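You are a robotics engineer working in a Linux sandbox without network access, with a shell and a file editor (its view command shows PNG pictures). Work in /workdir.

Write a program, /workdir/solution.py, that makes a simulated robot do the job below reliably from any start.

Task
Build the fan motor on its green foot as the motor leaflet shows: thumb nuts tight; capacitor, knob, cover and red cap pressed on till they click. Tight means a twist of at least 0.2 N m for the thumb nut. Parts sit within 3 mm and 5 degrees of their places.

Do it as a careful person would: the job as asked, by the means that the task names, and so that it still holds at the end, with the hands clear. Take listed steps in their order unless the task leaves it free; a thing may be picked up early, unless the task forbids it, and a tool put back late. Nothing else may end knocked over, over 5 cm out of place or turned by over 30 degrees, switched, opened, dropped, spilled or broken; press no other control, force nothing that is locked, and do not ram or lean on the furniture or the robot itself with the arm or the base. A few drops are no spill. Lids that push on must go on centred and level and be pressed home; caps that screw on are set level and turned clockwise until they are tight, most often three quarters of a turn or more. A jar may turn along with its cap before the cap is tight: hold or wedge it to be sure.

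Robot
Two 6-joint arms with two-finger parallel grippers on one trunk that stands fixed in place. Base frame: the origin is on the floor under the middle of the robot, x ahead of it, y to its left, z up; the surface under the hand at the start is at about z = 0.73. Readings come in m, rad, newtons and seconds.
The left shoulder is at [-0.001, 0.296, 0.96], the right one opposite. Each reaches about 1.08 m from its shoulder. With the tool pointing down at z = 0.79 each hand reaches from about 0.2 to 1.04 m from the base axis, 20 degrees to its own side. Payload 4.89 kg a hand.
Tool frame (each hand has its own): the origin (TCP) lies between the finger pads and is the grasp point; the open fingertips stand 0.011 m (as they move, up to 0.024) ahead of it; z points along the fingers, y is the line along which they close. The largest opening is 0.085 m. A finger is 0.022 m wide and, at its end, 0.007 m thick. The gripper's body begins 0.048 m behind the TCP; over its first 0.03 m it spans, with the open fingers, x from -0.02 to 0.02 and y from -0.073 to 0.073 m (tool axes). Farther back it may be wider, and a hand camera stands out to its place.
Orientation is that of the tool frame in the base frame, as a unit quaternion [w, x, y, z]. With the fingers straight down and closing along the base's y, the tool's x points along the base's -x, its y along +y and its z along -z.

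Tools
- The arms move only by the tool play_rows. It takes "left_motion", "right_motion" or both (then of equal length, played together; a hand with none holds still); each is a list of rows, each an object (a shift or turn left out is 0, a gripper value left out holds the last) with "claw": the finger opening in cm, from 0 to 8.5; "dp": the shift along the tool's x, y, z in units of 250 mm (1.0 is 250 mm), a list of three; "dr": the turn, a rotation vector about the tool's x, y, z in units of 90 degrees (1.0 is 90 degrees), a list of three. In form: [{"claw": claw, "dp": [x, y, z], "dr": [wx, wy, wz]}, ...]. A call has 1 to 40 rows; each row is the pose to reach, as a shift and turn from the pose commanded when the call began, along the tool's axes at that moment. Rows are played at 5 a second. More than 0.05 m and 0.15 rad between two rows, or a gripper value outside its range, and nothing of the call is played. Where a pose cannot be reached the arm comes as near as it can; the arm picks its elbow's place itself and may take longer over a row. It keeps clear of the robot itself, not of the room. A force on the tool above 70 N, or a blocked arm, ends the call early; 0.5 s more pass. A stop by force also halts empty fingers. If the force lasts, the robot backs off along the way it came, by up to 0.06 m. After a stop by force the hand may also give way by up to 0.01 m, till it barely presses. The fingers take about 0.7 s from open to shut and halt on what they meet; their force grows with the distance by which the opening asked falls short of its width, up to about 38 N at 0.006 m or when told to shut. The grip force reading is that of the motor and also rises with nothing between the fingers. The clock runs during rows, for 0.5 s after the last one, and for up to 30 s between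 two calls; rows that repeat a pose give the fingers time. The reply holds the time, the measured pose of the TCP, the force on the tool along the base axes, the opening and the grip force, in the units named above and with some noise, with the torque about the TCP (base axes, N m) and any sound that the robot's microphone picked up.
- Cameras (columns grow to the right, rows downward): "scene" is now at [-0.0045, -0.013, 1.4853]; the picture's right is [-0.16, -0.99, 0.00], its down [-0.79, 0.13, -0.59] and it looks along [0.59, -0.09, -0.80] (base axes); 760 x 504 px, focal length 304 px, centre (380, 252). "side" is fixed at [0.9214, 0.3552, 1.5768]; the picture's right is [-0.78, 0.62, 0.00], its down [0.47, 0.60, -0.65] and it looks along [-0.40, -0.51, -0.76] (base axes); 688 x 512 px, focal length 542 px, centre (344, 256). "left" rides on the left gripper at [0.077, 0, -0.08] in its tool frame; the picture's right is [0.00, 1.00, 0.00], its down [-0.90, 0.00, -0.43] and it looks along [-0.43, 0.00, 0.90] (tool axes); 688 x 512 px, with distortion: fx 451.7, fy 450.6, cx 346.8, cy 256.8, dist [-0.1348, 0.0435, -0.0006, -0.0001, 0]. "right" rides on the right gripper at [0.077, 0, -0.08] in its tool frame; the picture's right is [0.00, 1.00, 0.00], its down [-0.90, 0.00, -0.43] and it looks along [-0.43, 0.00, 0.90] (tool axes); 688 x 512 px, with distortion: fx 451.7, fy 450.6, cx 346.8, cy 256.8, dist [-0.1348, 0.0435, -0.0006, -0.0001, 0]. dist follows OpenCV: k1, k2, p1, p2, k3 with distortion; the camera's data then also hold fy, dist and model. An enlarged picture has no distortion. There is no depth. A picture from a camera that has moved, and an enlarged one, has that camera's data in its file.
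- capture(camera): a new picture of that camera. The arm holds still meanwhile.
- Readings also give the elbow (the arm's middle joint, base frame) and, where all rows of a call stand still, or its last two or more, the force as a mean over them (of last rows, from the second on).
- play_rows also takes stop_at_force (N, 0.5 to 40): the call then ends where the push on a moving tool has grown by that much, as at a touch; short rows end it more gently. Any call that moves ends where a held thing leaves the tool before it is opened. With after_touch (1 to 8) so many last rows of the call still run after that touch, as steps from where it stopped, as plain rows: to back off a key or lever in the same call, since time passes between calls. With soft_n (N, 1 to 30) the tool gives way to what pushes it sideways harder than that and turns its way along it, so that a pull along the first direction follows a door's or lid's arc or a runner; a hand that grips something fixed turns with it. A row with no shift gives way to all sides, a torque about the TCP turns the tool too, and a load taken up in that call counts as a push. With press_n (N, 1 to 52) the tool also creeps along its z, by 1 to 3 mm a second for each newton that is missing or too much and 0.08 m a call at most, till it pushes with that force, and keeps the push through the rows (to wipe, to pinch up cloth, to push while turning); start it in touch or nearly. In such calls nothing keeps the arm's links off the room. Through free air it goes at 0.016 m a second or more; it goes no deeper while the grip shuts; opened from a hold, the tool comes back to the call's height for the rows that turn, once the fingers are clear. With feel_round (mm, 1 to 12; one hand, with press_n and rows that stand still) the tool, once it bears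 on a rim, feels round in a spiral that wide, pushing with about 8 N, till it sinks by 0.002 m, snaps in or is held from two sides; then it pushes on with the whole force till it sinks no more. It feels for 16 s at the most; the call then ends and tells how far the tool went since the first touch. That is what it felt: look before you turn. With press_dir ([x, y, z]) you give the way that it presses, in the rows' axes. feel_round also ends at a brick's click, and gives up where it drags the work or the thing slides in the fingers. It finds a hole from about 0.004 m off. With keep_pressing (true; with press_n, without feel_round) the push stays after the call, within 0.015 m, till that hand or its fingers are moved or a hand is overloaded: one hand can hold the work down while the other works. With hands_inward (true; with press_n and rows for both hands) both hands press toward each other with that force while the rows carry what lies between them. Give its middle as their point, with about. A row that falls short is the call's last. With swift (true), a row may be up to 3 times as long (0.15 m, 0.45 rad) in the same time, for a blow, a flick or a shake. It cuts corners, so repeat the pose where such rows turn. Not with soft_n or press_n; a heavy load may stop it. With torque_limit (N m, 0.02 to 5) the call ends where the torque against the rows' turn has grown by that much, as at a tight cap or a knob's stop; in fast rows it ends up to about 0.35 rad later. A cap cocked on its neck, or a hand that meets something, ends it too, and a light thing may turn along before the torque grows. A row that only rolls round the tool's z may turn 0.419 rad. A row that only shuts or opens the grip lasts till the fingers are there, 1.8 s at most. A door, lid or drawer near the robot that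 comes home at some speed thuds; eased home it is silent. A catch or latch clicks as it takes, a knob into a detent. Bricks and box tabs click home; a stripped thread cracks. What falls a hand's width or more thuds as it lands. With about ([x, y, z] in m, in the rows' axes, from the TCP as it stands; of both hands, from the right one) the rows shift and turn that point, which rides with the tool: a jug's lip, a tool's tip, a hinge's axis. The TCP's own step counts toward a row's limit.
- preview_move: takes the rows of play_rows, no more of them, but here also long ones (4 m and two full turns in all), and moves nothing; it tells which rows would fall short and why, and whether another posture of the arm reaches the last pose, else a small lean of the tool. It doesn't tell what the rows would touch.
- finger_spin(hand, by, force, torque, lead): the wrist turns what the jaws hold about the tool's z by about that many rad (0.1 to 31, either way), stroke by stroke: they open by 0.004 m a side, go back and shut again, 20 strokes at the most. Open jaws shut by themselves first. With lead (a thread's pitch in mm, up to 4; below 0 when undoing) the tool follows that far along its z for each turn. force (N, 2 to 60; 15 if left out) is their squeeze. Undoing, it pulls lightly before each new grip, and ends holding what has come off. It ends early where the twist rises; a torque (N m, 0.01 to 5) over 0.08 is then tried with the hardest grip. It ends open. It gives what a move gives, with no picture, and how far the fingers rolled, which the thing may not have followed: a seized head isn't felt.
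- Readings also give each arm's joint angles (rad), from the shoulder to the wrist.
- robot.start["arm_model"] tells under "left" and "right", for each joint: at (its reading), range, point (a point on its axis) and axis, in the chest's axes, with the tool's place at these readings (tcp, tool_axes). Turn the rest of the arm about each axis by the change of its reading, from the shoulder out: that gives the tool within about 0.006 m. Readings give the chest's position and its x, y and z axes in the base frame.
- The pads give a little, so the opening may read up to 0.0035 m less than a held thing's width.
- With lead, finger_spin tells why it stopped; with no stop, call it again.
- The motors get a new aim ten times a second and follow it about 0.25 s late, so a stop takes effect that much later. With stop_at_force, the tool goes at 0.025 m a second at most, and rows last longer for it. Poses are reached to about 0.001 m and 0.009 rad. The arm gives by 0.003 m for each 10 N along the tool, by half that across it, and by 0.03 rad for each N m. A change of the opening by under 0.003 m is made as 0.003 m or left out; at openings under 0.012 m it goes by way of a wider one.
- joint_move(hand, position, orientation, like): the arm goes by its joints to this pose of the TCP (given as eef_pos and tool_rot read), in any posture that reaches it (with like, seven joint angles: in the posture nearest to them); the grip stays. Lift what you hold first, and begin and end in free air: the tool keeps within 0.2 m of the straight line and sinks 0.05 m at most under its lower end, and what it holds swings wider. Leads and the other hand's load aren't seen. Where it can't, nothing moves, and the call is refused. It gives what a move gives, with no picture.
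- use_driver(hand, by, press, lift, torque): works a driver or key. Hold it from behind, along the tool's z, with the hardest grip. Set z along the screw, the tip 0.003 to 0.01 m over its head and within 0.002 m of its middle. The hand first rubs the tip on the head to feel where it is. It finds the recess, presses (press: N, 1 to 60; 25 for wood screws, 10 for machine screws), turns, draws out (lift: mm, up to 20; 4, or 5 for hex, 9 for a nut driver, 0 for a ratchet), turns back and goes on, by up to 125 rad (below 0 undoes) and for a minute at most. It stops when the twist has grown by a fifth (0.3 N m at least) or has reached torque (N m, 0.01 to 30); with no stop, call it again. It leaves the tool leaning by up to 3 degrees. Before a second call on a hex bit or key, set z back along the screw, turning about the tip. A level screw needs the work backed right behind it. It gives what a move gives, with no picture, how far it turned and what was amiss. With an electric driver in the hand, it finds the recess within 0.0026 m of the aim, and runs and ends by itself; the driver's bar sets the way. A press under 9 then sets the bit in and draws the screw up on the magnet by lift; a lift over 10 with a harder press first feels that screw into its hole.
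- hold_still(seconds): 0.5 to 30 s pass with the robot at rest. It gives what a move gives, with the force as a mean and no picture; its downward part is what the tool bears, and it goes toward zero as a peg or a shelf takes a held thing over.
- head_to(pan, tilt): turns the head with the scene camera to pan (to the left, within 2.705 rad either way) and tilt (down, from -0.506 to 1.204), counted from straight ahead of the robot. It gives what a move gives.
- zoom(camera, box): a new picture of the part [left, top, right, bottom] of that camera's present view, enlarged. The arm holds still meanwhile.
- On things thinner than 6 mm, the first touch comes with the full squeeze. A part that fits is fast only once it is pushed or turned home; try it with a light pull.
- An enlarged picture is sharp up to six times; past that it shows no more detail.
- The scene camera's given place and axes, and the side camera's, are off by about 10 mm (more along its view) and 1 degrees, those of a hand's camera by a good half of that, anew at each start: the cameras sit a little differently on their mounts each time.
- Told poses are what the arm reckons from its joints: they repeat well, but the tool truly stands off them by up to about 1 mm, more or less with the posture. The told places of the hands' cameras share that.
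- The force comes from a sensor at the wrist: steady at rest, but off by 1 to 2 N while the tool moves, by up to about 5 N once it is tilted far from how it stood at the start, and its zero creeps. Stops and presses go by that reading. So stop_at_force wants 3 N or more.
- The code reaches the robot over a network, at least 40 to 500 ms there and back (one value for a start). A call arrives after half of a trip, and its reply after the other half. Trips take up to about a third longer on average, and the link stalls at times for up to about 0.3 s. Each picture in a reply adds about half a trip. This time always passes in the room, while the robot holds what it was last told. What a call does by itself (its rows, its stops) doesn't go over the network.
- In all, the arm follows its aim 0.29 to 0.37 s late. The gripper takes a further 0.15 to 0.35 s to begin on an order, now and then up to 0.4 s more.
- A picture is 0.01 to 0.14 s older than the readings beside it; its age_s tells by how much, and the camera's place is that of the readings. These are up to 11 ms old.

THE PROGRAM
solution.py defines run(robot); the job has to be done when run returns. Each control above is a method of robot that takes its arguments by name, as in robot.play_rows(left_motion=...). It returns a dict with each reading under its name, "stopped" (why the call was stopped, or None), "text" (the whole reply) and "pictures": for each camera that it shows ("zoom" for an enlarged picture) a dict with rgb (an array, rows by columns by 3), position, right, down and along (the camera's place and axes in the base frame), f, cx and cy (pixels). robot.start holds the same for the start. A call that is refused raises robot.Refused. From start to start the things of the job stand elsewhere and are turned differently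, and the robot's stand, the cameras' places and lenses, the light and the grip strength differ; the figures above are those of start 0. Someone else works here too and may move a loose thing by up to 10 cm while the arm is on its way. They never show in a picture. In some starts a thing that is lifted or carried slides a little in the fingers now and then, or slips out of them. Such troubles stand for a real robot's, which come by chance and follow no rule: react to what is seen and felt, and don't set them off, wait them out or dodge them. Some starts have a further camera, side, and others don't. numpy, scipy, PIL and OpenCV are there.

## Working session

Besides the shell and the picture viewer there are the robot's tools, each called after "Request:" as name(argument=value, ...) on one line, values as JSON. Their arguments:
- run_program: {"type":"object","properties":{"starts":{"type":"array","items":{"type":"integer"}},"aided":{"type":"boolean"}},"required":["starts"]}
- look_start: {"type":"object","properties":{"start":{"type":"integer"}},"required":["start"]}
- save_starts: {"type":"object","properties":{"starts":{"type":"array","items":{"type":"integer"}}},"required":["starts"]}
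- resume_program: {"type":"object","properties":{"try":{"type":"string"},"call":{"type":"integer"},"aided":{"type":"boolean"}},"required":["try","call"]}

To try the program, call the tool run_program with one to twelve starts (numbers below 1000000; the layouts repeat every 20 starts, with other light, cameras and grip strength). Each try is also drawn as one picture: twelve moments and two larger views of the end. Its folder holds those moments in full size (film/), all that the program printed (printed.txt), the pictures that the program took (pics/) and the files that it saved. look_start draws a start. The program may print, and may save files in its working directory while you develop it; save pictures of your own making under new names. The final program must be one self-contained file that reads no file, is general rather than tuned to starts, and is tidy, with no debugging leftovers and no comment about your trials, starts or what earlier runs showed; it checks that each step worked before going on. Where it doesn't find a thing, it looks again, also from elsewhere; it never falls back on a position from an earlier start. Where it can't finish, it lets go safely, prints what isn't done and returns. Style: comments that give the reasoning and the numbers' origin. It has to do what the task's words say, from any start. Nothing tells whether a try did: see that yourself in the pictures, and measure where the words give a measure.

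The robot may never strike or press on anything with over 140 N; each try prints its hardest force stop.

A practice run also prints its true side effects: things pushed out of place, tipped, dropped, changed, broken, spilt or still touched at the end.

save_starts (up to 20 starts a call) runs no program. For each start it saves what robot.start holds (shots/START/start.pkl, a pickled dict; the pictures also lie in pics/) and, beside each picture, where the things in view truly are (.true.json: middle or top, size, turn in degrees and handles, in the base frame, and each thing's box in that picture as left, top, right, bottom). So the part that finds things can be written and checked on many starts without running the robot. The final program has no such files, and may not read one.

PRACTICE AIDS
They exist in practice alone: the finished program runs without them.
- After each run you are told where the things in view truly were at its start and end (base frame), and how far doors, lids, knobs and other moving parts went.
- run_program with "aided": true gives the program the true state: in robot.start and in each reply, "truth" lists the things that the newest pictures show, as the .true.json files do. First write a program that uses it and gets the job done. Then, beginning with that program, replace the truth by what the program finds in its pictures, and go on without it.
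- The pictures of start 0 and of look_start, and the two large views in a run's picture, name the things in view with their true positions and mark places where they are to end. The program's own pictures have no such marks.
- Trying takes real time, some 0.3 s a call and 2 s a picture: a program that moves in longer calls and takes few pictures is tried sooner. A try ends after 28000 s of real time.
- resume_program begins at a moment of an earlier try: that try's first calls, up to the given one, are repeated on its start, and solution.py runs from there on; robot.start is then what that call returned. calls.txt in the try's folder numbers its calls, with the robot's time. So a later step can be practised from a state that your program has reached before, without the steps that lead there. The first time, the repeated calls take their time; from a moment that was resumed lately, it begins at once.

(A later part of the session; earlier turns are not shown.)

```bash
cd /workdir; cat src/40_vision.py src/50_arm.py
```

```text
# ---------------------------------------------------------------------------------------------
# Pictures, and fitting shapes to them
# ---------------------------------------------------------------------------------------------

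class View:
    """An undistorted picture, its camera's frame (right, down, along) and what stands in the way."""

    def __init__(self, rgb, camera, f, centre, blockers=(), arm=None):
        self.rgb, self.camera, self.f, self.centre = rgb, camera, f, np.array(centre, float)
        self.blockers, self.arm = list(blockers), arm
        self.size = vec(rgb.shape[1], rgb.shape[0])
        self._slopes, self._clear = {}, {}

    def crop(self, at, radius):
        """The part of the view round a ball, or None if the ball's middle is out of view."""
        pixel, depth = self.project(at)
        if depth < 30 or not self.inside(pixel):
            return None
        half = 1.3 * radius * self.f / depth + 8
        (left, top), (right, bottom) = np.maximum(pixel - half, 0).astype(int), (pixel + half).astype(int)
        part = View(self.rgb[top:bottom, left:right], self.camera, self.f, self.centre - (left, top),
                    self.blockers, self.arm)
        part.clear = self.clear
        return part

    def project(self, points):
        """Pixels and depths of points."""
        local = self.camera.inv()(points)
        depth = np.maximum(local[..., 2], 1)
        return local[..., :2] / depth[..., None] * self.f + self.centre, depth

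    def ray(self, pixel):
        return self.camera.R @ vec(*(np.asarray(pixel) - self.centre) / self.f, 1)

    def locate(self, pixel, z):
        ray = self.ray(pixel)
        return self.camera.p + ray * (z - self.camera.p[2]) / ray[2]

    def inside(self, pixels, margin=3):
        return np.all((pixels > margin) & (pixels < self.size - 1 - margin), -1)

    def free(self):
        """1 where the picture shows the room, 0 where it shows the fingers."""
        mask = np.ones(self.rgb.shape[:2], np.float32)
        corners = vec(*itertools.product((-1, 1), repeat=3))
        for shape, pose in self.blockers:
            for frame, half in shape.boxes:
                pixels = np.clip(self.project(pose(frame(corners * (half + 2))))[0], -9999, 9999)
                cv2.fillConvexPoly(mask, cv2.convexHull(pixels.astype(np.int32)), 0)
        return mask

    def gradients(self, level):
        """Colour slopes, across and down, of the picture halved level times."""
        image = self.rgb.astype(np.float32)
        for _ in range(level):
            image = cv2.pyrDown(image)
        image = cv2.GaussianBlur(image, (0, 0), .8 if level == 0 else .5)
        return [cv2.Sobel(image, cv2.CV_32F, *d, scale=1 / 8) for d in ((1, 0), (0, 1))]

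    def clear(self, level):
        """The slope of an edge that just stands clear of the picture's grain."""
        if level not in self._clear:
            gx, gy = (g[::3, ::3] for g in self.gradients(level))
            self._clear[level] = np.float32(1.5 + 2 * np.median(np.sqrt(np.sum(gx ** 2 + gy ** 2, 2))))
        return self._clear[level]

    def slopes(self, level):
        if level not in self._slopes:
            self._slopes[level] = [g / self.clear(level) for g in self.gradients(level)]
        return self._slopes[level]

    def edges(self, shape, pose, blockers=(), every=1):
        """The visible edge points of a shape: places, pixels, normals in the picture, depths, weights."""
        eye = pose.inv()(self.camera.p)
        points, tangents, weights = shape.outline(eye, every)
        keep = ~shape.hides(points, eye, .3)
        points, tangents, weights = pose(points[keep]), tangents[keep] @ pose.R.T, weights[keep]
        pixels, depth = self.project(points)
        step = self.project(points + .1 * tangents)[0] - pixels
        # An edge that runs toward the camera shows only part of its length.
        weights = weights * np.minimum(np.linalg.norm(step, axis=1) * depth / self.f / .1, 1)
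        keep = self.inside(pixels) & (depth > 20)
        for other, where in [*self.blockers, *blockers]:
            if where is not pose:
                back = where.inv()
                keep[keep] = ~other.hides(back(points[keep]), back(self.camera.p), -.2)
        normals = unit(step[:, ::-1] * [1, -1])
        return points[keep], pixels[keep], normals[keep], depth[keep], weights[keep]

    def response(self, level, pixels, normals):
        """At pixels (n, k, 2): the colour slope across edges, and how much it looks like such an edge."""
        at = (pixels / 2 ** level).astype(np.float32)
        gx, gy = (cv2.remap(g, at, None, cv2.INTER_LINEAR) for g in self.slopes(level))
        nx, ny = normals.astype(np.float32).T[:, :, None, None]
        across = np.einsum('nkc,nkc->nk', *[gx * nx + gy * ny] * 2)
        total = np.einsum('nkc,nkc->nk', gx, gx) + np.einsum('nkc,nkc->nk', gy, gy) + 1e-6
        return np.sqrt(across), across / (across + 1) * (across / total) ** 4

    def match(self, shape, pose, reach, blockers=(), every=1):
        """Looks up to reach mm to both sides of each edge point for the edge in the picture.

        Gives the points, the directions in space in which they should move, how far, the
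        weights of the points and the quality of what was found (0 to 1).
        """
        points, pixels, normals, depth, weights = self.edges(shape, pose, blockers, every)
        if len(points) < 4:
            return None
        span = max(reach * self.f / np.median(depth), 2.)
        level = int(np.clip(math.log2(span / 3.5), 0, 4))
        offsets = np.linspace(-1.15, 1.15, 21) * span
        slope, quality = self.response(level, pixels[:, None] + offsets[:, None] * normals[:, None], normals)
        peak = (slope[:, 1:-1] >= slope[:, :-2]) & (slope[:, 1:-1] > slope[:, 2:])
        merit = peak * (quality * slope ** .4 * np.exp(-1.5 * (offsets / span) ** 2))[:, 1:-1]
        row, best = np.arange(len(points)), merit.argmax(1) + 1
        left, middle, right = slope[row, best - 1], slope[row, best], slope[row, best + 1]
        between = np.clip((left - right) / 2 / np.minimum(left - 2 * middle + right, -1e-6), -.5, .5)
        miss = (offsets[best] + between * (offsets[1] - offsets[0])) * depth / self.f
        slant = np.sum(normals * (pixels - self.centre), 1) / self.f
        directions = np.column_stack([normals, -slant]) @ self.camera.R.T
        return points, directions, miss, weights, quality[row, best] * peak[row, best - 1]


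def stiffness(shift, turn, frame=None):
    """The weight of a belief about a pose, from its spreads along and about the frame's axes."""
    R = np.eye(3) if frame is None else frame
    weight = np.zeros((6, 6))
    for block, spread in ((slice(0, 3), shift), (slice(3, 6), turn)):
        weight[block, block] = R @ np.diag(np.ones(3) / np.square(spread)) @ R.T
    return weight


# Edges stand about 0.15 mm off the model (facets, light on roundings), alike over some 8 mm.
EDGE_WEIGHT = 1 / (8 * .15 ** 2)


def robust_solve(J, miss, weight, reach, prior, pull):
    """Least squares for J @ step = miss that ignores stray edges; prior ties step to pull."""
    step = np.zeros(J.shape[1])
    for width in (1., .6, .4, .3):
        w = weight / (1 + ((miss - J @ step) / max(width * reach, .15)) ** 2) ** 2
        # A coarse stage knows less than a fine one.
        w = w * EDGE_WEIGHT / max(1., reach) ** 2
        step = np.linalg.solve((J.T * w) @ J + prior, (J.T * w) @ miss + prior @ pull)
    return step


def fit(shape, pose, views, prior, reaches, blockers=(), anchor=None, pivot=(0, 0, 0), every=1):
    """Moves the pose till the shape's edges lie on those of the views.

    prior (see stiffness) ties the shape's point pivot and its axes to the pose anchor.
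    """
    anchor = anchor or pose
    for reach in reaches:
        found = [m for m in (v.match(shape, pose, reach, blockers, every) for v in views) if m]
        if not found:
            break
        points, directions, miss, weights, quality = (np.concatenate(c) for c in zip(*found))
        centre = pose(pivot)
        J = np.hstack([directions, np.cross(points - centre, directions)])
        pull = np.concatenate([anchor(pivot) - centre, rotvec(anchor.R @ pose.R.T)])
        step = robust_solve(J, miss, weights * quality, reach, prior, pull)
        pose = pose.turned(step[3:], centre).shifted(step[:3])
    return pose


def support(shape, pose, views, blockers=(), reach=.6):
    """The share of the shape's visible edges that the views show where the pose puts them."""
    shown, length = 0., 0.
    for view in views:
        found = view.match(shape, pose, reach, blockers)
        if found:
            _, _, miss, weights, quality = found
            tolerance = max(.7 * reach, 1.2 * norm(pose.p - view.camera.p) / view.f)
            shown += np.sum(weights * quality * np.exp(-(miss / tolerance) ** 2))
            length += np.sum(weights)
    # A few mm of edge match anything.
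    return shown / (length + 10)


# ---------------------------------------------------------------------------------------------
# The hands and arms
# ---------------------------------------------------------------------------------------------

DOWN = np.diag([-1., 1, -1])
CAMERA = Pose((77, 0, -80), np.column_stack([Y, vec(-.9026, 0, -.4305), vec(-.4305, 0, .9026)]))


def fingertip(opening):
    """How far the tips are ahead of the TCP: the fingers swing on links of 57.15 mm."""
    return math.sqrt(57.15 ** 2 - (opening / 2 - 5.4) ** 2) - 32.45


@functools.lru_cache(None)
def hand_shape(opening, body=True):
    """The fingers in the tool's frame at an opening in whole mm; with body, also palm, camera and wrist."""
    shape, tip, pad = Shape(), fingertip(opening), opening / 2
    for side in (-1, 1):
        shape.solid(Pose((0, side * (pad + 3.4), tip - 19)), (11, 3.4, 19))
        shape.solid(Pose((0, side * (pad + 10), tip - 24)), (11, 3.4, 18.6))
        # The joints of the linkage: two on the finger, the knuckle, and one on the body.
        inner, outer = vec(0, pad + 7.8, tip - 44.7), vec(0, pad + 25.7, tip - 51.2)
        knuckle = vec(0, 62 - .1 * (85 - opening) * (1 - opening / 42), -92 + .3 * (85 - opening))
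        for a, b, wide in ((inner, outer, 14), (outer, knuckle, 14), (inner, vec(0, 12.7, -76.6), 19.5)):
            a, b = a * [1, side, 1], b * [1, side, 1]
            shape.solid(Pose((a + b) / 2, rot(shortest_turn(Z, unit(a - b)))), (wide, 6, norm(a - b) / 2 + 4))
    if not body:
        return shape
    shape.solid(Pose((0, 0, -55)), (20, 22, 7)).solid(Pose((0, 0, -77)), (20, 50, 15))
    shape.solid(Pose((-45, 0, -100)), (12, 18, 20)).solid(Pose((62, 0, -106)), (25, 10, 12))
    shape.solid(CAMERA @ Pose((0, 0, -17)), (22, 17, 16))
    return shape.tube(39, -190, -84, top=None, bottom=None).tube(55, -320, -190, top=None, bottom=None)


@functools.lru_cache(None)
def hand_skin(opening):
    return hand_shape(opening).skin(20)


def pad_faces():
    """The grey sides of the wide open pads, which the hand's camera always has in view."""
    shape = Shape(1.)
    for side in (-1, 1):
        corners = vec((10.8, 44.2, 7.3), (10.8, 49.3, 7.3), (10.8, 49.3, -26.9), (10.8, 44.2, -26.9)) * [1, side, 1]
        for a, b in zip(corners, np.roll(corners, 1, 0)):
            shape.line(a, b, X, X)
    return shape


PADS = pad_faces()


def told_camera(shot):
    u, _, vt = np.linalg.svd(np.column_stack([shot['right'], shot['down'], shot['along']]))
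    return Pose(1000 * np.asarray(shot['position']), u @ vt)


def lean_and_yaw(R):
    """Splits a tool's orientation into a lean from straight down and a turn about the vertical."""
    lean = shortest_turn(Z, -R[:, 2])
    return lean, Pose(R=R @ DOWN).yaw


class Arm:
    """One arm with its gripper and camera. aim is the commanded pose, pose the measured one."""

    def __init__(self, robot, side):
        self.robot, self.side, self.sign = robot, side, 1 if side == 'left' else -1
        self.base = vec(60, 420 * self.sign, 960)
        self.read(robot.start)
        self.aim = self.pose
        shot = robot.start['pictures'][side]
        self.lens, self.focal, self.mount = self.pose.inv() @ told_camera(shot), shot['f'], Pose()

    def read(self, reply):
        w, x, y, z = reply[self.side + '_tool_rot']
        self.pose = Pose(1000 * vec(*reply[self.side + '_eef_pos']), Rotation.from_quat([x, y, z, w]).as_matrix())
        self.force = vec(*reply[self.side + '_wrist_force'])
        self.torque = vec(*reply[self.side + '_torque'])
        self.opening = 1000 * reply[self.side + '_grip_width']
        self.stopped, self.text = reply.get('stopped'), reply.get('text', '')

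    def twist(self, pose):
        """How far the last joint is from the middle of its range, which it can't pass beyond 3.05 rad."""
        out = pose.p - 250 * pose.axis - self.base
        # The wrist stands 110 to 130 mm beside the plane of the arm.
        return wrap(lean_and_yaw(pose.R)[1] - math.atan2(out[1], out[0]) - self.sign * 120 / norm(out[:2]))

    def path(self, start, goal, stride=45., swing=.13):
        """Poses along a straight line, turning the way that keeps the last joint in its range."""
        (lean0, yaw0), (lean1, yaw1) = lean_and_yaw(start.R), lean_and_yaw(goal.R)
        turn = self.twist(goal) - self.twist(start)
        turn += wrap(yaw1 - yaw0 - turn)
        n = max(1, math.ceil(max(norm(goal.p - start.p) / stride, math.hypot(norm(lean1 - lean0), turn) / swing)))
        return [Pose(start.p + t * (goal.p - start.p), rot(lean0 + t * (lean1 - lean0)) @ rot(Z * (yaw0 + t * turn)) @ DOWN)
                for t in np.arange(1, n + 1) / n]

    def route(self, goals, **pace):
        return [pose for a, b in zip([self.aim, *goals], goals) for pose in self.path(a, b, **pace)]

    def rows(self, poses):
        steps = [self.aim.inv() @ pose for pose in poses]
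        return [{'dp': (step.p / 250).tolist(), 'dr': (rotvec(step.R) / (PI / 2)).tolist()} for step in steps]

    def reaches(self, goals):
        rows = self.rows(self.route(goals, stride=400., swing=1.))
        return 'fall short' not in self.robot.preview_move(**{self.side + '_motion': rows})['text']

    def play(self, poses, opening=None, **options):
        """Plays the poses, in as many calls as they need; False if it was stopped or fell short."""
        while poses:
            # A row's turn counts from the call's start, so a call stays under half a turn.
            part = list(itertools.takewhile(lambda pose: norm(rotvec(self.aim.R.T @ pose.R)) < 2.9, poses[:40]))
            poses, rows = poses[len(part):], self.rows(part)
            if opening is not None:
                rows = [{**row, 'claw': float(np.clip(opening, 0, 85)) / 10} for row in rows]
            self.read(self.robot.play_rows(**{self.side + '_motion': rows}, **options))
            if 'out of reach' in self.text or 'press_n' in options or 'soft_n' in options:
                self.aim = self.pose
                return not self.stopped and 'out of reach' not in self.text
            if self.stopped:
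                way = [self.aim, *part]
                self.aim = min((pose for a, b in zip(way, part) for pose in self.path(a, b, .2, .003)),
                               key=lambda pose: norm(pose.p - self.pose.p) + 30 * norm(pose.R - self.pose.R))
                return False
            self.aim = part[-1]
        return True

    def move(self, *goals, opening=None, rest=1, stride=45., swing=.13, **options):
        poses = self.route(goals, stride=stride, swing=swing)
        return self.play(poses + poses[-1:] * rest, opening, **options)

    def toward(self, goal):
        """The aim that makes the measured pose come to goal, if its error stays as it is."""
        return Pose(self.aim.p + goal.p - self.pose.p, goal.R @ self.pose.R.T @ self.aim.R)

    def grip(self, opening):
        self.play([self.aim] * 2, opening)

    def camera(self):
        return self.pose @ self.lens @ self.mount

    def look(self, at=None, radius=None):
        """A picture; enlarged to a ball about a point, if one is given."""
        size = vec(688, 512)
        low, high = 0 * size, size
        if at is not None:
            local = self.camera().inv()(at)
            depth = max(local[2], 30)
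            slope = local[:2] / depth
            half = np.clip(self.focal * radius / depth / size[1], 1 / 12, .5) * size
            # The box is given in the raw picture, which has barrel distortion.
            middle = np.clip(size / 2 + self.focal * slope * (1 - .12 * min(slope @ slope, 1)), half, size - half)
            low, high = middle - half, middle + half
        box = [int(v) for v in (*low, *high)]
        shot = self.robot.zoom(camera=self.side, box=box)['pictures']['zoom']
        told = told_camera(shot)
        self.pose = told @ self.lens.inv()
        view = View(shot['rgb'], told @ self.mount, shot['f'], (shot['cx'] - .5, shot['cy'] - .5),
                    [(hand_shape(round(self.opening), False), self.pose)])
        view.told, view.tool, view.opening = told, self.pose, self.opening
        return view
```

```bash
cd /workdir; cat src/55_relief.py src/60_bench.py
```

```text
# ---------------------------------------------------------------------------------------------
# Maps of the table, made from many pictures
# ---------------------------------------------------------------------------------------------

class Grid:
    """Square cells over a part of the table; maps on it are indexed [y, x]."""

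    def __init__(self, low, high, cell):
        self.low, self.cell = np.array(low[:2], float), cell
        self.size = tuple(int(n) for n in np.ceil((np.array(high[:2]) - self.low) / cell) + 1)

    def places(self, x, y, z):
        return np.column_stack([self.low + self.cell * np.column_stack([x, y]), z + 0. * np.ravel(x)])

    def homography(self, view, z):
        """From cells on the level z to the view's pixels."""
        lens = np.array([[view.f, 0, view.centre[0]], [0, view.f, view.centre[1]], [0, 0, 1]])
        return lens @ view.camera.R.T @ np.column_stack([X * self.cell, Y * self.cell, vec(*self.low, z) - view.camera.p])

    def warp(self, image, homography):
        return cv2.warpPerspective(image, homography, self.size, flags=cv2.INTER_LINEAR | cv2.WARP_INVERSE_MAP)


def find_foot(views):
    """The place of the green plate's middle and its turn, which may be off by half a turn; or None."""
    grid = Grid((150, -500), (1000, 500), 4.)
    green, seen = 0., 1e-3
    for view in views:
        r, g, b = cv2.split(cv2.GaussianBlur(view.rgb.astype(np.float32), (0, 0), 1.))
        # The table's wood is redder than green under any light; the fan is bluer.
        homography, free = grid.homography(view, TABLE + PLATE), view.free()
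        green = green + grid.warp(free * ((g > 1.08 * r + 2) & (g > b)), homography)
        seen = seen + grid.warp(free, homography)
    best = 0.45, None
    offsets = np.stack(np.meshgrid(*[np.arange(-36, 37) * grid.cell] * 2), -1)
    for yaw in turns(72)[:36] - PI / 2:
        beyond = np.max(abs(offsets @ rot(Z * yaw)[:2, :2]) - [55, 100], -1)
        plate, rim = beyond < 0, (beyond > 4) & (beyond < 24)
        # A green wall is as green outside the plate's outline as inside it.
        score = cv2.filter2D(green / seen, -1, plate / plate.sum() - 1.5 * rim / rim.sum())
        y, x = np.unravel_index(score.argmax(), score.shape)
        if score[y, x] > best[0]:
            best = score[y, x], upright(grid.places(x, y, TABLE)[0], yaw)
    return best[1]


def shades(rgb):
    """Brightness and two hues on a log scale, on which an edge is as strong in shadow as in light."""
    return np.log(rgb.astype(np.float32) + 12) @ np.float32([[.33, .7, .35], [.34, -.7, .35], [.33, 0, -.7]])


def colours_at(view, points):
    pixels = view.project(points)[0]
    u, v = np.round(pixels[view.inside(pixels)]).astype(int).T
    return shades(view.rgb[v, u])


def colour_of(kind, pose, views):
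    """A part's shades less the wood's, from the darker half of the views: glare only ever brightens."""
    skin, colours = kind.skin[::1 + len(kind.skin) // 200], []
    for view in views:
        seen = colours_at(view, pose(skin[~kind.shape.hides(skin, pose.inv()(view.camera.p), .3)]))
        if len(seen) > 10:
            colours.append(seen.mean(0) - view.arm.wood)
    return np.mean(sorted(colours, key=lambda c: c[0])[:(len(colours) + 1) // 2], 0) if colours else vec(9, 9, 9)


def colour_match(kind, pose, views):
    """Near 1 where the colour is the part's, near 0 where it isn't."""
    off = (colour_of(kind, pose, views) - kind.colour) / (vec(.35, .06, .09) + vec(0, .3, .4) * abs(kind.colour))
    return 1 / (1 + (off @ off) ** 2 / 4)


class Survey:
    """What a set of views shows over a part of the table, level by level.

    An edge that lies on a level falls on the same cells of it in all views. agreement tells how
    alike the views' colour slopes are in each cell; lines, on the lower levels, how much each
    cell looks like an edge that faces each of four directions, 22.5 degrees apart.
    """

    STEP, LOW_LEVELS = 2., 38

    def __init__(self, views, low, high, top=300.):
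        self.views, self.grid = views, Grid(low, high, self.STEP)
        self.levels = TABLE + np.concatenate([np.arange(-3, self.LOW_LEVELS - 3) * self.STEP, np.arange(70, top, 3.5)])
        shape = self.grid.size[::-1]
        self.agreement = np.zeros((len(self.levels), *shape), np.uint8)
        self.lines = np.zeros((self.LOW_LEVELS, 4, *shape), np.int8)
        sources = []
        for view in views:
            pixel = view.f * self.STEP / (view.camera.p[2] - TABLE)
            sources.append((view, np.uint8(np.clip(shades(cv2.GaussianBlur(view.rgb, (0, 0), .4 * pixel)) * 64 + (-150, 128, 128), 0, 255)),
                            cv2.erode(view.free().astype(np.uint8), np.ones((9, 9)), borderValue=0)))
        for k, z in enumerate(self.levels):
            slopes, (own, count, cos, sin) = np.zeros((6, *shape), np.float32), np.zeros((4, *shape), np.float32)
            for view, image, free in sources:
                homography = self.grid.homography(view, z)
                seen = self.grid.warp(free, homography)
                x, y, w, h = cv2.boundingRect(seen)
                if min(w, h) < 3 or z > view.camera.p[2] - 60:
                    continue
                box = np.s_[..., y:y + h, x:x + w]
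                flat = cv2.warpPerspective(image, homography @ [[1, 0, x], [0, 1, y], [0, 0, 1]], (w, h), None,
                                           cv2.INTER_LINEAR | cv2.WARP_INVERSE_MAP, cv2.BORDER_REPLICATE)
                g = np.array([cv2.Sobel(c, cv2.CV_32F, *d) for d in ((1, 0), (0, 1)) for c in cv2.split(flat)])
                # A step of 7 % in brightness counts half; the wood's grain is fainter.
                g *= seen[box] / np.sqrt(np.einsum('cyx,cyx->yx', g, g) + np.float32(18 ** 2))
                xx, yy = np.einsum('cyx,cyx->yx', g[:3], g[:3]), np.einsum('cyx,cyx->yx', g[3:], g[3:])
                slopes[box] += g
                own[box] += xx + yy
                count[box] += seen[box]
                if k < self.LOW_LEVELS:
                    cos[box] += xx - yy
                    sin[box] += 2 * np.einsum('cyx,cyx->yx', g[:3], g[3:])
            pairs = (np.einsum('cyx,cyx->yx', slopes, slopes) - own) / (count * (count - 1) + 3)
            self.agreement[k] = np.clip(255 * cv2.GaussianBlur(pairs, (0, 0), 1.), 0, 255)
            if k < self.LOW_LEVELS:
                self.lines[k] = [100 * (cos * math.cos(a) + sin * math.sin(a)) / (count + .7) for a in turns(8)[:4]]

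    def relief(self):
        """Points on the edges of all that stands on the table."""
        found = []
        for view in self.views:
            image = shades(cv2.GaussianBlur(view.rgb, (0, 0), 1.))
            gx, gy = (np.int16(cv2.Sobel(image, cv2.CV_32F, *d) * 125) for d in ((1, 0), (0, 1)))
            v, u = np.nonzero(cv2.Canny(gx, gy, 12, 25, L2gradient=True) * view.free())
            rays = np.column_stack([(np.column_stack([u, v]) - view.centre) / view.f, 1 + 0 * u])[::2] @ view.camera.R.T
            rays = rays[rays[:, 2] < -.3]
            rays = rays / rays[:, 2:]
            scores = np.zeros((len(self.levels), len(rays)), np.float32)
            for k, z in enumerate(self.levels):
                cells = (view.camera.p + rays * (z - view.camera.p[2]))[:, :2] - self.grid.low
                scores[k] = cv2.remap(self.agreement[k], np.float32(cells[None] / self.STEP), None, cv2.INTER_LINEAR)[0]
            # Each edge pixel takes the level on which the views agree best, if no other comes near.
            z, best = self.levels[scores.argmax(0)], scores.max(0)
            rival = np.where(abs(self.levels[:, None] - z) > 14, scores, 0).max(0)
            keep = (best > 65) & (rival < .8 * best)
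            found.append(view.camera.p + rays[keep] * (z[keep] - view.camera.p[2])[:, None])
        # A point counts where three views have one.
        votes = 0
        points = np.vstack(found)
        for own in found:
            votes = votes + (cKDTree(own).query(points, distance_upper_bound=4.)[0] < 4)
        return points[(votes >= 3) & (points[:, 2] > TABLE + 3)]

    def places_like(self, kind, rotations, rests):
        """Poses of these rotations, resting on these heights, whose edges the maps show; the best first."""
        margin = math.ceil(kind.radius / self.STEP) + 1
        height, width = np.array(self.lines.shape[2:]) - 2 * margin
        best, which, poses = np.zeros((height, width), np.int16), np.zeros((height, width), np.int16), []
        for R in rotations:
            pose = Pose(R=R).shifted(-R @ kind.middle)
            pose = pose.shifted(-Z * pose(kind.skin)[:, 2].min())
            eye = pose.inv()(Z * 1e4)
            points, tangents, weights = kind.shape.outline(eye)
            weights = weights * ~kind.shape.hides(points, eye, .3)
            points, tangents = pose(points), tangents @ R.T
            length = np.cumsum(weights * np.hypot(*tangents.T[:2]) * (points[:, 2] < 56))
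            chosen = np.searchsorted(length, (np.arange(64) + .5) / 64 * length[-1])
            cells = np.round(points[chosen] / self.STEP).astype(int) + (margin, margin, 3)
            facing = np.round(np.arctan2(tangents[chosen, 0], -tangents[chosen, 1]) * 8 / PI).astype(int) % 8
            for rest in rests:
                score = np.zeros((height, width), np.int16)
                for (x, y, level), k in zip(cells, facing):
                    layer = self.lines[min(level + round(rest / self.STEP), self.LOW_LEVELS - 1), k % 4]
                    (np.add if k < 4 else np.subtract)(score, layer[y:y + height, x:x + width], out=score)
                which[score > best] = len(poses)
                best = np.maximum(best, score)
                poses.append(pose.shifted(Z * rest))
        y, x = np.nonzero((best == cv2.dilate(best, np.ones((9, 9)))) & (best > 0))
        order = np.argsort(-best[y, x])[:150]
        return [poses[which[v, u]].shifted(self.grid.places(u + margin, v + margin, TABLE)[0])
                for u, v in zip(x[order], y[order])]

    def views_of(self, at, radius):
        """The nearest views of a ball, cut down to it."""
        crops = (view.crop(at, radius) for view in sorted(self.views, key=lambda view: norm(view.camera.p - at)))
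        return list(itertools.islice(filter(None, crops), 6))

    def candidates(self, kind, odd, bench):
        """(merit, pose) of the likeliest places of a kind where the bench has nothing yet."""
        found = []
        for pose in self.places_like(kind, attitudes(kind, odd), (0, 5, 10, 16, 30) if odd else (0, 10)):
            middle = pose(kind.middle)
            if len(found) >= 12 or bench.taken(kind, pose):
                continue
            views = self.views_of(middle, kind.radius + 8)
            if colour_match(kind, pose, views) < .12:
                continue
            blockers, merits = bench.blockers(middle), []
            for start in [pose] + [pose @ kind.flip] * (pose.tilt > .1 and not kind.plain):
                prior = stiffness(4., .25) if pose.tilt > .1 else standing(kind, 5., 1.5, .2)
                fitted = fit(kind.shape, start, views, prior, (4, 3, 2, 1.5, 1, 1), blockers, pivot=kind.middle, every=2)
                merits.append((support(kind.shape, fitted, views, blockers, 1.) * colour_match(kind, fitted, views), fitted))
            found.append(max(merits, key=lambda pair: pair[0]))
        return sorted(found, key=lambda pair: -pair[0])


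def standing(kind, shift, rise, turn):
    """The belief that a part stands level, and is round or turned by about that much."""
    return stiffness((shift, shift, rise), (.005, .005, turn if kind.period else 1e-4))


def attitudes(kind, odd):
    """Rotations for a search, about 6 mm apart at the part's rim: those that it mostly has, or all the others."""
    def fine(angle, step=6.):
        return np.linspace(0, angle, max(1, round(angle * kind.radius / step)), endpoint=False)

    if not odd:
        lying = [rot(Z * a) @ rot(Y * PI / 2) for a in fine(2 * PI, 5.)] if kind in (CAPACITOR, ROTOR) else []
        return [rot(Z * a) for a in fine(kind.period, 5.)] + lying
    step = 7. if kind.radius < 35 else 11. if kind is ROTOR else 20.
    tilts = np.append(fine(PI / 2, step)[1:], PI / 2)
    tilts = tilts if kind.plain else np.concatenate([tilts, PI - tilts[:-1], [PI]])
    return [rot(Z * a) @ rot(Y * tilt) @ rot(Z * spin) for tilt in tilts for spin in fine(kind.period, 1.5 * step)
            for a in (fine(2 * PI * math.sin(tilt) ** .5, step) / math.sin(tilt) ** .5 if tilt < 3 else fine(kind.period))]
# ---------------------------------------------------------------------------------------------
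# What is where on the bench
# ---------------------------------------------------------------------------------------------

def spread_evenly(points, spacing):
    """One point of each cube of that size."""
    return points[np.unique(np.floor(points / spacing).astype(int) @ [1, 10 ** 4, 10 ** 8], return_index=True)[1]]


class Thing:
    def __init__(self, kind, pose):
        self.kind, self.pose, self.built = kind, pose, False

    @property
    def middle(self):
        return self.pose(self.kind.middle)


class Bench:
    """The foot, the parts, and points on whatever else stands on the table."""

    def __init__(self):
        self.foot, self.things, self.clutter = None, [], np.zeros((0, 3))

    def blockers(self, near, without=None, reach=110.):
        """The shapes that may hide something at a point."""
        return [(FOOT, self.foot)] * (without is not FOOT and norm(self.foot.p - near) < 160 + reach) + [
            (thing.kind.shape, thing.pose) for thing in self.things
            if thing is not without and norm(thing.middle - near) < thing.kind.radius + reach]

    def taken(self, kind, pose):
        """Whether a part there would be inside the foot or another part."""
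        core = pose(kind.middle + .6 * (kind.skin[::1 + len(kind.skin) // 60] - kind.middle))
        return any(shape.distance(where.inv()(core)) < -.5 for shape, where in self.blockers(pose(kind.middle), reach=kind.radius))

    def identify(self, survey, wanted):
        """Finds the wanted parts in a survey, large before small, as they mostly lie before as they rarely do."""
        wanted = list(wanted)
        for odd, least in ((False, .45), (True, .4)):
            for kind in sorted(set(wanted), key=lambda kind: -kind.radius):
                for merit, pose in survey.candidates(kind, odd, self):
                    if kind in wanted and merit > least * (.8 if kind is STATOR else 1) and not self.taken(kind, pose):
                        self.things.append(Thing(kind, pose))
                        self.things[-1].merit = merit
                        wanted.remove(kind)
                    elif merit > .25 and not self.taken(kind, pose): print('      rejected', kind.name, odd, round(merit, 2), (pose(kind.middle) - self.foot.p).round(), round(math.degrees(pose.tilt)))
        return wanted

    def cloud(self, without=None):
        return np.vstack([self.clutter, self.foot(FOOT_SKIN),
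                          *(thing.pose(thing.kind.skin) for thing in self.things if thing is not without)])

    def surroundings(self, near, without=None):
        """Points on everything that a hand working at a point could touch, the nearest the densest."""
        cloud = self.cloud(without)
        away = np.linalg.norm(cloud - near, axis=1)
        return np.vstack([spread_evenly(cloud[away < 70], 2.), spread_evenly(cloud[(away >= 70) & (away < 380)], 6.)])

    def headroom(self, points, without=None, margin=20.):
        """How far the points must be raised to pass over everything within margin of them."""
        cloud, cell = self.cloud(without), 5.
        heights = np.full((400, 400), TABLE, np.float32)

        def cells(p):
            return tuple(np.clip((p[:, :2] + [500, 1000]) / cell, 0, 399).astype(int).T)

        np.maximum.at(heights, cells(cloud), cloud[:, 2])
        size = 2 * round(margin / cell) + 1
        heights = cv2.dilate(heights, cv2.getStructuringElement(cv2.MORPH_ELLIPSE, (size, size)))
        return float(np.max(heights[cells(points)] - points[:, 2]))


def clearance(tool, opening, cloud):
    """The gap between the hand and the points or the table."""
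    opening = round(opening)
    local = tool.inv()(cloud)
    local = local[(abs(local[:, 0] - 25) < 105) & (abs(local[:, 1]) < 95) & (local[:, 2] < 45)]
    return min(hand_shape(opening).distance(local), tool(hand_skin(opening))[:, 2].min() - TABLE)


def calibrate(views, foot, mount, reaches):
    """Fits the foot's place and the error of a hand camera's mount to views from several sides.

    Each view may also shift a little by itself, as the arm stands off its told pose. The pads
    don't share in that, so they tie the camera to the real fingers.
    """
    first, shifts = foot, np.zeros((len(views), 3))
    # The foot stands level on the table; a mount is off by about 6 mm and 0.6 degrees.
    prior = np.diag(1 / np.square([30, 30, .5, 1e-4, 1e-4, .3] + [6] * 3 + [.012] * 3 + [.4] * shifts.size))
    for reach in reaches:
        rows, misses, weights = [], [], []
        for i, view in enumerate(views):
            targets = [(FOOT, foot, shifts[i])] + [(PADS, view.tool, 0)] * (reach <= 2 and view.opening > 84)
            for shape, pose, shift in targets[::-1]:
                camera = view.camera = (view.told @ mount).shifted(shift)
                found = view.match(shape, pose, reach, every=1 + (reach > 2))
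                if found:
                    points, directions, miss, weight, quality = found
                    J = np.zeros((len(points), len(prior)))
                    J[:, 6:12] = np.hstack([-directions @ camera.R, np.cross(camera.p - points, directions) @ camera.R])
                    if shape is FOOT:
                        J[:, :6] = np.hstack([directions, np.cross(points - foot.p, directions)])
                        J[:, 12 + 3 * i:15 + 3 * i] = -directions
                    rows.append(J)
                    misses.append(miss)
                    weights.append(weight * quality)
        pull = np.concatenate([vec(*first.p[:2], TABLE) - foot.p, rotvec(first.R @ foot.R.T),
                               -mount.p, -rotvec(mount.R), -shifts.ravel()])
        step = robust_solve(np.vstack(rows), np.concatenate(misses), np.concatenate(weights), reach, prior, pull)
        foot = foot.turned(step[3:6], foot.p).shifted(step[:3])
        mount = mount @ Pose(step[6:9], rot(step[9:12]))
        shifts += step[12:].reshape(-1, 3)
    return foot, mount
```

```bash
cd /workdir; cat dev/harness.py dev/exp1.py dev/main.py dev/exp_survey.py
```

```text
# ---- development harness ----
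import pickle, time, os, json, traceback
np.set_printoptions(precision=2, suppress=True, linewidth=200)
LOG = open('log.txt', 'w')
T0 = time.time()
def log(*a): print(*a, file=LOG, flush=True)
def pz(P): return f'{P.p} lean {np.degrees(shortest_turn(Z, P.axis if P.axis[2] > -.3 else -P.axis))[:2]} yaw {math.degrees(P.yaw if P.axis[2] > -.3 else lean_and_yaw(P.R)[1]):.1f}'
class Proxy:
    def __init__(s, robot, n=0): s.robot = robot; s.start = robot.start; s.Refused = robot.Refused; s.n = n; s.truth = robot.start.get('truth')
    def __getattr__(s, name):
        def call(**kw):
            t = time.time(); s.n += 1
            r = getattr(s.robot, name)(**kw)
            if r.get('truth'): s.truth = r['truth']
            opts = {k: v for k, v in kw.items() if not k.endswith('_motion')}
            line = f'#{s.n} [{time.time()-T0:.0f}s +{time.time()-t:.1f}] {name} {opts if name not in ("zoom",) else kw["camera"]}'
            for h in ('left', 'right'):
                if (h + '_motion' in kw or kw.get('hand') == h) and h + '_eef_pos' in r:
                    m = kw.get(h + '_motion', [{}])
                    line += f' {h[0].upper()} n={len(m)} claw={m[-1].get("claw", -1):.2f} t={r["time_s"]} p={np.array(r[h+"_eef_pos"])*1000} f={r[h+"_wrist_force"]} tq={r[h+"_torque"]} w={r[h+"_grip_width"]*1000:.1f} g={r[h+"_grasp_force"]}'
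            if name not in ('zoom', 'capture'):
                extra = [l for l in r['text'].split('\n') if l and not l.startswith(('left_', 'right_', 'time_s', 'chest', 'head', 'left joints', 'right joints'))]
                if name == 'preview_move' and 'fall short' not in r['text']: extra = ['ok']
                if extra: line += '\n       ' + ' | '.join(extra)[:420]
            log(line)
            return r
        return call
NDBG = [0]
def dbg(name, view, items, blockers=()):
    im = view.rgb.copy(); cols = [(0,255,0),(255,0,255),(0,255,255),(255,0,0),(0,0,255)]
    for k, (sh, po) in enumerate(items):
        for u, v in view.edges(sh, po, blockers)[1]: cv2.circle(im, (int(round(u*8)), int(round(v*8))), 6, cols[k % 5], -1, cv2.LINE_AA, 3)
    NDBG[0] += 1
    cv2.putText(im, f'{NDBG[0]} {name}', (5, 20), 0, .6, (255, 255, 255), 2)
    os.makedirs('dbg', exist_ok=True); cv2.imwrite(f'dbg/{NDBG[0]:03d}_{name.replace(" ", "_")}.jpg', im[..., ::-1])
KINDS_BY_NAME = {k.name: k for k in globals().values() if isinstance(k, Kind)}
def plain(P): return (P.p, P.R)
def save_state(job, tag):
    b = job.bench
    st = dict(n=job.robot.n, foot=plain(b.foot), clutter=b.clutter, things=[(t.kind.name, plain(t.pose), t.built) for t in b.things],
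              arms=[(plain(a.mount), plain(a.aim)) for a in job.arms], extra=getattr(job, 'extra', None))
    pickle.dump(st, open(f'state_{tag}.pkl', 'wb')); log(f'== state {tag} after call {job.robot.n}')
def load_state(job, path):
    st = pickle.load(open(path, 'rb')); b = job.bench; job.robot.n = st['n']
    b.foot = Pose(*st['foot']); b.clutter = st['clutter']; b.things = []
    for name, P, built in st['things']:
        t = Thing(KINDS_BY_NAME[name], Pose(*P)); t.built = built; b.things.append(t)
    for a, (m, aim) in zip(job.arms, st['arms']): a.mount = Pose(*m); a.aim = Pose(*aim)
    return st
# first physics trial on start 0, places typed in
class Job:
    def __init__(self, robot):
        self.robot = robot; self.arms = [Arm(robot, 'left'), Arm(robot, 'right')]; self.bench = Bench()
    def park(self, arm):
        self.travel(arm, Pose((420, 520 * arm.sign, 1150), DOWN))
    def travel(self, arm, goal, held=None, opening=None):
        own = hand_skin(round(min(arm.opening, 85)))
        if held: own = np.vstack([own, held[1](held[0].kind.skin[::7])])
        pts = np.vstack([p(own) for p in arm.path(arm.aim, goal, 15., .2)] + [arm.aim(own)])
        lift = self.bench.headroom(pts, held and held[0]) + 15
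        goals = [arm.aim.shifted(Z * lift), goal.shifted(Z * lift), goal] if lift > 0 else [goal]
        return arm.move(*goals, opening=opening)
    def calibrate(self, arm):
        b = self.bench; views = []; at = b.foot((0, -40, 40))
        for yaw, pitch in ((-2.2, 0), (-1.1, -.4), (0, 0), (1.1, -.4), (2.2, 0))[::arm.sign]:
            R = rot(Z * yaw) @ DOWN @ rot(Y * -pitch)
            tool = Pose(at - R @ CAMERA(Z * 240), R)
            self.travel(arm, tool); views.append(arm.look(at, 115))
        foot, arm.mount = calibrate(views, b.foot, Pose(), [10, 8, 6, 5, 4, 3, 2, 1.5, 1, .7, .5])
        log('calibrated', arm.side, pz(foot), arm.mount.p, np.degrees(rotvec(arm.mount.R)), support(FOOT, foot, views))
        dbg('cal', views[1], [(FOOT, foot)]); b.foot = foot
    def use(self, arm):
        other = self.arms[arm is self.arms[0]]
        if abs(other.aim.p[1]) < 500 or other.aim.p[2] < 1100: self.park(other)
    def plan(self, thing, step, arm, leans=(0,)):
        kind, b = thing.kind, self.bench
        seat = b.foot @ step.seat
        here, there = b.surroundings(thing.middle), b.surroundings(seat(kind.middle), thing)
        wide = min(kind.width + 2 * kind.room, 85); options = []
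        for lean in leans:
          for rank, tip in enumerate(kind.tips):
            R = DOWN @ rot(Y * lean)
            hold = Pose(Z * (tip + 10 * abs(lean)) - R @ Z * (fingertip(kind.width) + (0 if not lean else -4)), R)
            def cost(tool, cloud, w):
                gap = min(clearance(tool, w, cloud), clearance(tool, kind.width + 2, cloud) if cloud is there else 9)
                return (10 if gap < .5 else 0) + 2 / max(gap, .3) + .1 * arm.twist(tool) ** 2 + 5 * max(abs(arm.twist(tool)) - 2.5, 0) + 2 * angle_between(-tool.axis, Z) ** 2, gap
            spins = kind.sides
            if kind.period:
                pick = {s: cost(thing.pose @ upright((0, 0, 0), s) @ hold, here, wide) for s in spins}
                for s in sorted(pick, key=pick.get)[:4]:
                    h = upright((0, 0, 0), s) @ hold
                    for k in np.arange(0, 2 * PI - .01, kind.period):
                        S = seat @ upright((0, 0, 0), k); c = cost(S @ h, there, kind.width + 4)
                        options.append((pick[s][0] + c[0] + .2 * rank, h, S, pick[s][1], c[1]))
            else:
                pick = {s: cost(thing.pose @ upright((0, 0, 0), s) @ hold, here, wide) for s in spins}
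                put = {s: cost(seat @ upright((0, 0, 0), s) @ hold, there, kind.width + 4) for s in spins}
                for s in sorted(pick, key=pick.get)[:4]:
                    for u in sorted(put, key=put.get)[:2]:
                        options.append((pick[s][0] + put[u][0] + .2 * rank, upright((0, 0, 0), s) @ hold, seat @ upright((0, 0, 0), u - s), pick[s][1], put[u][1]))
        for c, h, S, g0, g1 in sorted(options, key=lambda o: o[0])[:10]:
            if arm.reaches([(thing.pose @ h).shifted(Z * 150), thing.pose @ h, (thing.pose @ h).shifted(Z * 150), (S @ h).shifted(Z * 100), S @ h]):
                log('plan', kind.name, 'cost %.2f gaps %.1f %.1f' % (c, g0, g1), 'pick', pz(thing.pose @ h), 'put', pz(S @ h)); return h, S
    def pick(self, arm, thing, hold):
        kind, b = thing.kind, self.bench; wide = min(kind.width + 2 * kind.room, 85)
        tool = thing.pose @ hold
        tips = tool(Z * fingertip(wide))[2]; back = (thing.pose(kind.skin)[:, 2].max() + 25 - tips) / -tool.axis[2]
        self.travel(arm, tool @ Pose(-Z * back), opening=wide)
        view = arm.look(thing.middle, kind.radius + 8); bl = b.blockers(thing.middle, thing)
        old = thing.pose
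        prior = stiffness([3, 3, .3], [.005, .005, .1 if kind.period else 1e-4]) if thing.pose.tilt < .1 else stiffness([3, 3, .3], [.05, .05, .05])
        thing.pose = fit(kind.shape, old, [view], prior, [4, 3, 2, 1.5, 1, .7, .5], bl, pivot=kind.middle)
        log('seen', pz(thing.pose), 'moved', thing.pose.p - old.p, 'support %.2f' % support(kind.shape, thing.pose, [view], bl)); dbg('pick ' + kind.name, view, [(kind.shape, thing.pose)], bl)
        tool = thing.pose @ hold
        arm.move(arm.toward(tool @ Pose(-Z * (back - 21))))
        ok = arm.move(arm.toward(tool), stop_at_force=6)
        log('at grasp: err', arm.pose.p - tool.p, ok)
        arm.grip(0)
        held = arm.pose.inv() @ thing.pose
        log('held y off %.2f' % held(Z * kind.band[1])[1], 'width', arm.opening)
        held = held.shifted(-Y * held(Z * kind.band[1])[1])
        arm.move(arm.aim.shifted(Z * 30))
        return held
    def sight(self, arm, thing, held, name):
        kind, b = thing.kind, self.bench
        now = arm.pose @ held
        view = arm.look(now(kind.middle), kind.radius + 10)
        prior = stiffness([1, .5, .5], [.01, .03, .03] , arm.pose.R)
        seen = max((fit(kind.shape, now.turned(now.axis * a, now.p), [view], prior, [3, 2, 1.5, 1, .7, .5, .4], pivot=kind.middle) for a in ((0, -.12, .12, -.24, .24, -.36, .36) if kind.period else (0,))), key=lambda P: support(kind.shape, P, [view]))
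        new = arm.pose.inv() @ seen
        log('in hand: shift', new.p - held.p, 'turn', np.degrees(rotvec(new.R @ held.R.T)), 'support %.2f' % support(kind.shape, seen, [view])); dbg(name + kind.name, view, [(kind.shape, seen)])
        return new
    def sight_foot(self, arm, thing, held):
        b = self.bench; thing.pose = arm.pose @ held
        view = arm.look(); bl = b.blockers(b.foot.p, FOOT)
        seen = fit(FOOT, b.foot, [view], stiffness([2, 2, .1], [1e-4, 1e-4, .02]), [2, 1.5, 1, .7, .5], bl)
        log('foot: shift', seen.p - b.foot.p, 'turn %.2f' % math.degrees(seen.yaw - b.foot.yaw), 'support %.2f' % support(FOOT, seen, [view], bl)); dbg('foot', view, [(FOOT, seen)] + [(t.kind.shape, t.pose) for t in b.things if t.built], bl)
        b.foot = seen
    def place(self, arm, thing, held, step, seat):
        kind, b = thing.kind, self.bench; rel = b.foot.inv() @ seat
        goal = lambda up: (b.foot @ rel).shifted(Z * up) @ held.inv()
        self.travel(arm, goal(step.entry + 8), (thing, held))
        held = self.sight(arm, thing, held, 'held ')
        self.sight_foot(arm, thing, held)
        arm.move(arm.toward(goal(step.entry + 3)))
        log('over entry: err', arm.pose.p - goal(step.entry + 3).p)
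        ok = arm.move(arm.toward(goal(-2)), stop_at_force=6)
        up = (b.foot @ rel).inv()((arm.pose @ held).p)
        log('down: ok', ok, 'part rel. seat', up, 'force', arm.force)
        return held, up
    def release(self, arm, thing, held, step, seat):
        kind, b = thing.kind, self.bench
        arm.grip(kind.width + 2 * min(kind.room, 3)); thing.pose = seat; thing.built = True
        tips = arm.pose(Z * fingertip(kind.width))[2]
        arm.move(arm.aim @ Pose(-Z * 30), (arm.aim @ Pose(-Z * 30)).shifted(Z * (max(TABLE + 160, seat.p[2] + kind.height + 30) - tips - 25)))
        view = arm.look(thing.middle, kind.radius + 25); bl = b.blockers(thing.middle, thing)
        seen = fit(kind.shape, seat, [view], stiffness([.5, .5, 5], [.03, .03, .03]), [4, 3, 2, 1.5, 1, .7, .5], bl)
        log('after: rel. seat', seat.inv()(seen.p), 'tilt %.1f' % math.degrees(seen.tilt), 'support %.2f' % support(kind.shape, seen, [view], bl)); dbg('built ' + kind.name, view, [(kind.shape, seen)], bl)
def seeds(job):
    b = job.bench; rad = math.radians; a = heading(rad(67 - 90))
    b.foot = upright((561, -59.5, 730))
    for k, p, yaw in ((BLACK, (391, 2, 730), -116), (BEARING, (646, -306, 740), 0), (BEARING, (689, -151, 730), 0), (STATOR, (425.8, 189.5, 730), -96.6), (ROTOR, (662, -29, 730), 0), (SLEEVE, (454, -495, 730), 0),
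        (SILVER, (531, 122, 730), -5), (COLLAR, (420, -166, 730), 0), (FAN, (664.8, 180.4, 730), 52.8), (TERMINAL, (740, -474, 730), 2), (NUT, (429, -88, 730), 0), (NUT, (363, -311, 730), 0), (NUT, (511, -289, 740), 0), (NUT, (831, -439, 730), 0),
        (CAP, (724.5, -425.4, 730), 0), (KNOB, (591.7, -500.5, 730), 0), (COVER, (385, -382.2, 730), 102)):
        b.things.append(Thing(k, upright(p, rad(yaw))))
    b.things.append(Thing(CAPACITOR, Pose((333.1, -235.6, 742.3), rot(shortest_turn(Z, a)))))
    b.clutter = upright((645, 52, 730))(Shape().box(64, 64, 0, 30).skin())
def one(job, i, leans=(0,)):
    b = job.bench; step = STEPS[i]; save_state(job, i)
    thing = min((t for t in b.things if t.kind is step.kind and not t.built), key=lambda t: norm(t.middle - b.foot.p))
    arm = job.arms[int(thing.middle[1] < -70)]; job.use(arm)
    hold, seat = job.plan(thing, step, arm, leans)
    held = job.pick(arm, thing, hold)
    rel = b.foot.inv() @ seat
    held, up = job.place(arm, thing, held, step, seat)
    return arm, thing, held, step, rel, up
def roll(arm, by, down=0, pace=.4, **kw):
    n = math.ceil(abs(by) / pace); a = arm.aim
    poses = [a @ Pose(Z * down * t, rot(Z * by * t)) for t in np.arange(1, n + 1) / n]
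    ok = arm.play(poses, **kw); log('  twist', round(arm.twist(arm.pose), 3), pz(arm.pose)); return ok
def press(job, arm, held, rel):
    b = job.bench
    for f in (12, 20, 32):
        ok = arm.move(arm.aim.shifted(-Z * 22), stop_at_force=f)
        log('  pressed', f, (b.foot @ rel).inv()((arm.pose @ held).p))
        if 'click' in arm.text: break
def run(robot):
    job = Job(Proxy(robot)); load_state(job, '/workdir/runs/010_start0/state_nut.pkl'); b = job.bench; arm = job.arms[1]; job.robot.n = 209; arm.aim = arm.pose
    try:
        nut = min((t for t in b.things if t.kind is NUT), key=lambda t: norm(t.middle - b.foot.p))
        job.release(arm, nut, None, STEPS[7], b.foot @ STEPS[7].seat)
        for i in range(11, 18):
            arm, thing, held, step, rel, up = one(job, i, (-.8, -.65, .65, .8) if i == 12 else (0,))
            if step.finish == 'click':
                press(job, arm, held, rel); job.sight(arm, thing, held, 'pressed ')
            job.release(arm, thing, held, step, b.foot @ rel)
        save_state(job, 'end')
    except Exception: log(traceback.format_exc())
def dump(views, name):
    pickle.dump([dict(rgb=v.rgb, told=plain(v.told), tool=plain(v.tool), opening=v.opening, f=v.f, centre=v.centre, side=v.side) for v in views], open(name, 'wb'))
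def vantage(eye, at):
    R = DOWN @ rot(Y * (.445 - math.atan2(at[0] - eye[0], eye[2] - at[2])))
    return Pose(eye - R @ CAMERA.p, R)
def run(robot):
    robot = Proxy(robot); arms = [Arm(robot, 'left'), Arm(robot, 'right')]; views = []; cal = []; plate = None
    for a in arms: a.move(Pose((*a.aim.p[:2], 1100), DOWN), Pose((420, 520 * a.sign, 1150), DOWN))
    def shoot(a, eye, at):
        if not a.move(vantage(eye, at), rest=2): print('short', a.side, eye.round())
        v = a.look(); v.side = a.side; views.append(v)
    for a, ys in zip(arms, ((90, 240), (-70, -220, -370))):
        for x, y in ((400, 320), (470, 160), (400, 10)) if a.sign > 0 else ((400, -500), (470, -330), (420, -160)):
            shoot(a, vec(x, y, 1330), vec(x + 330, y, TABLE))
        plate = plate or find_foot(views); log(pz(plate))
        at = plate.p + Z * 45
        for yaw in (-2.2, -1., 1., 2.2):
            R = rot(Z * yaw) @ DOWN; tool = Pose(at - R @ CAMERA(Z * 390), R)
            if not a.move(tool, rest=2): print('short cal', a.side, yaw)
            v = a.look(at, 115); v.side = a.side; cal.append(v)
        for i, y in enumerate(ys):
            for j in (0, 1, 2)[::(-1) ** i]:
                at = plate.p + (160 * j - 110 + 35 * (-1) ** i * a.sign, y + 25 * (-1) ** j, 0)
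                shoot(a, vec(np.clip(at[0] - 40, 290 + 35 * (i % 2), 720 - 35 * (i % 2)), at[1], 1150), at)
        a.move(Pose((420, 520 * a.sign, 1150), DOWN))
    dump(views, 'survey.pkl'); dump(cal, 'cal.pkl')
```

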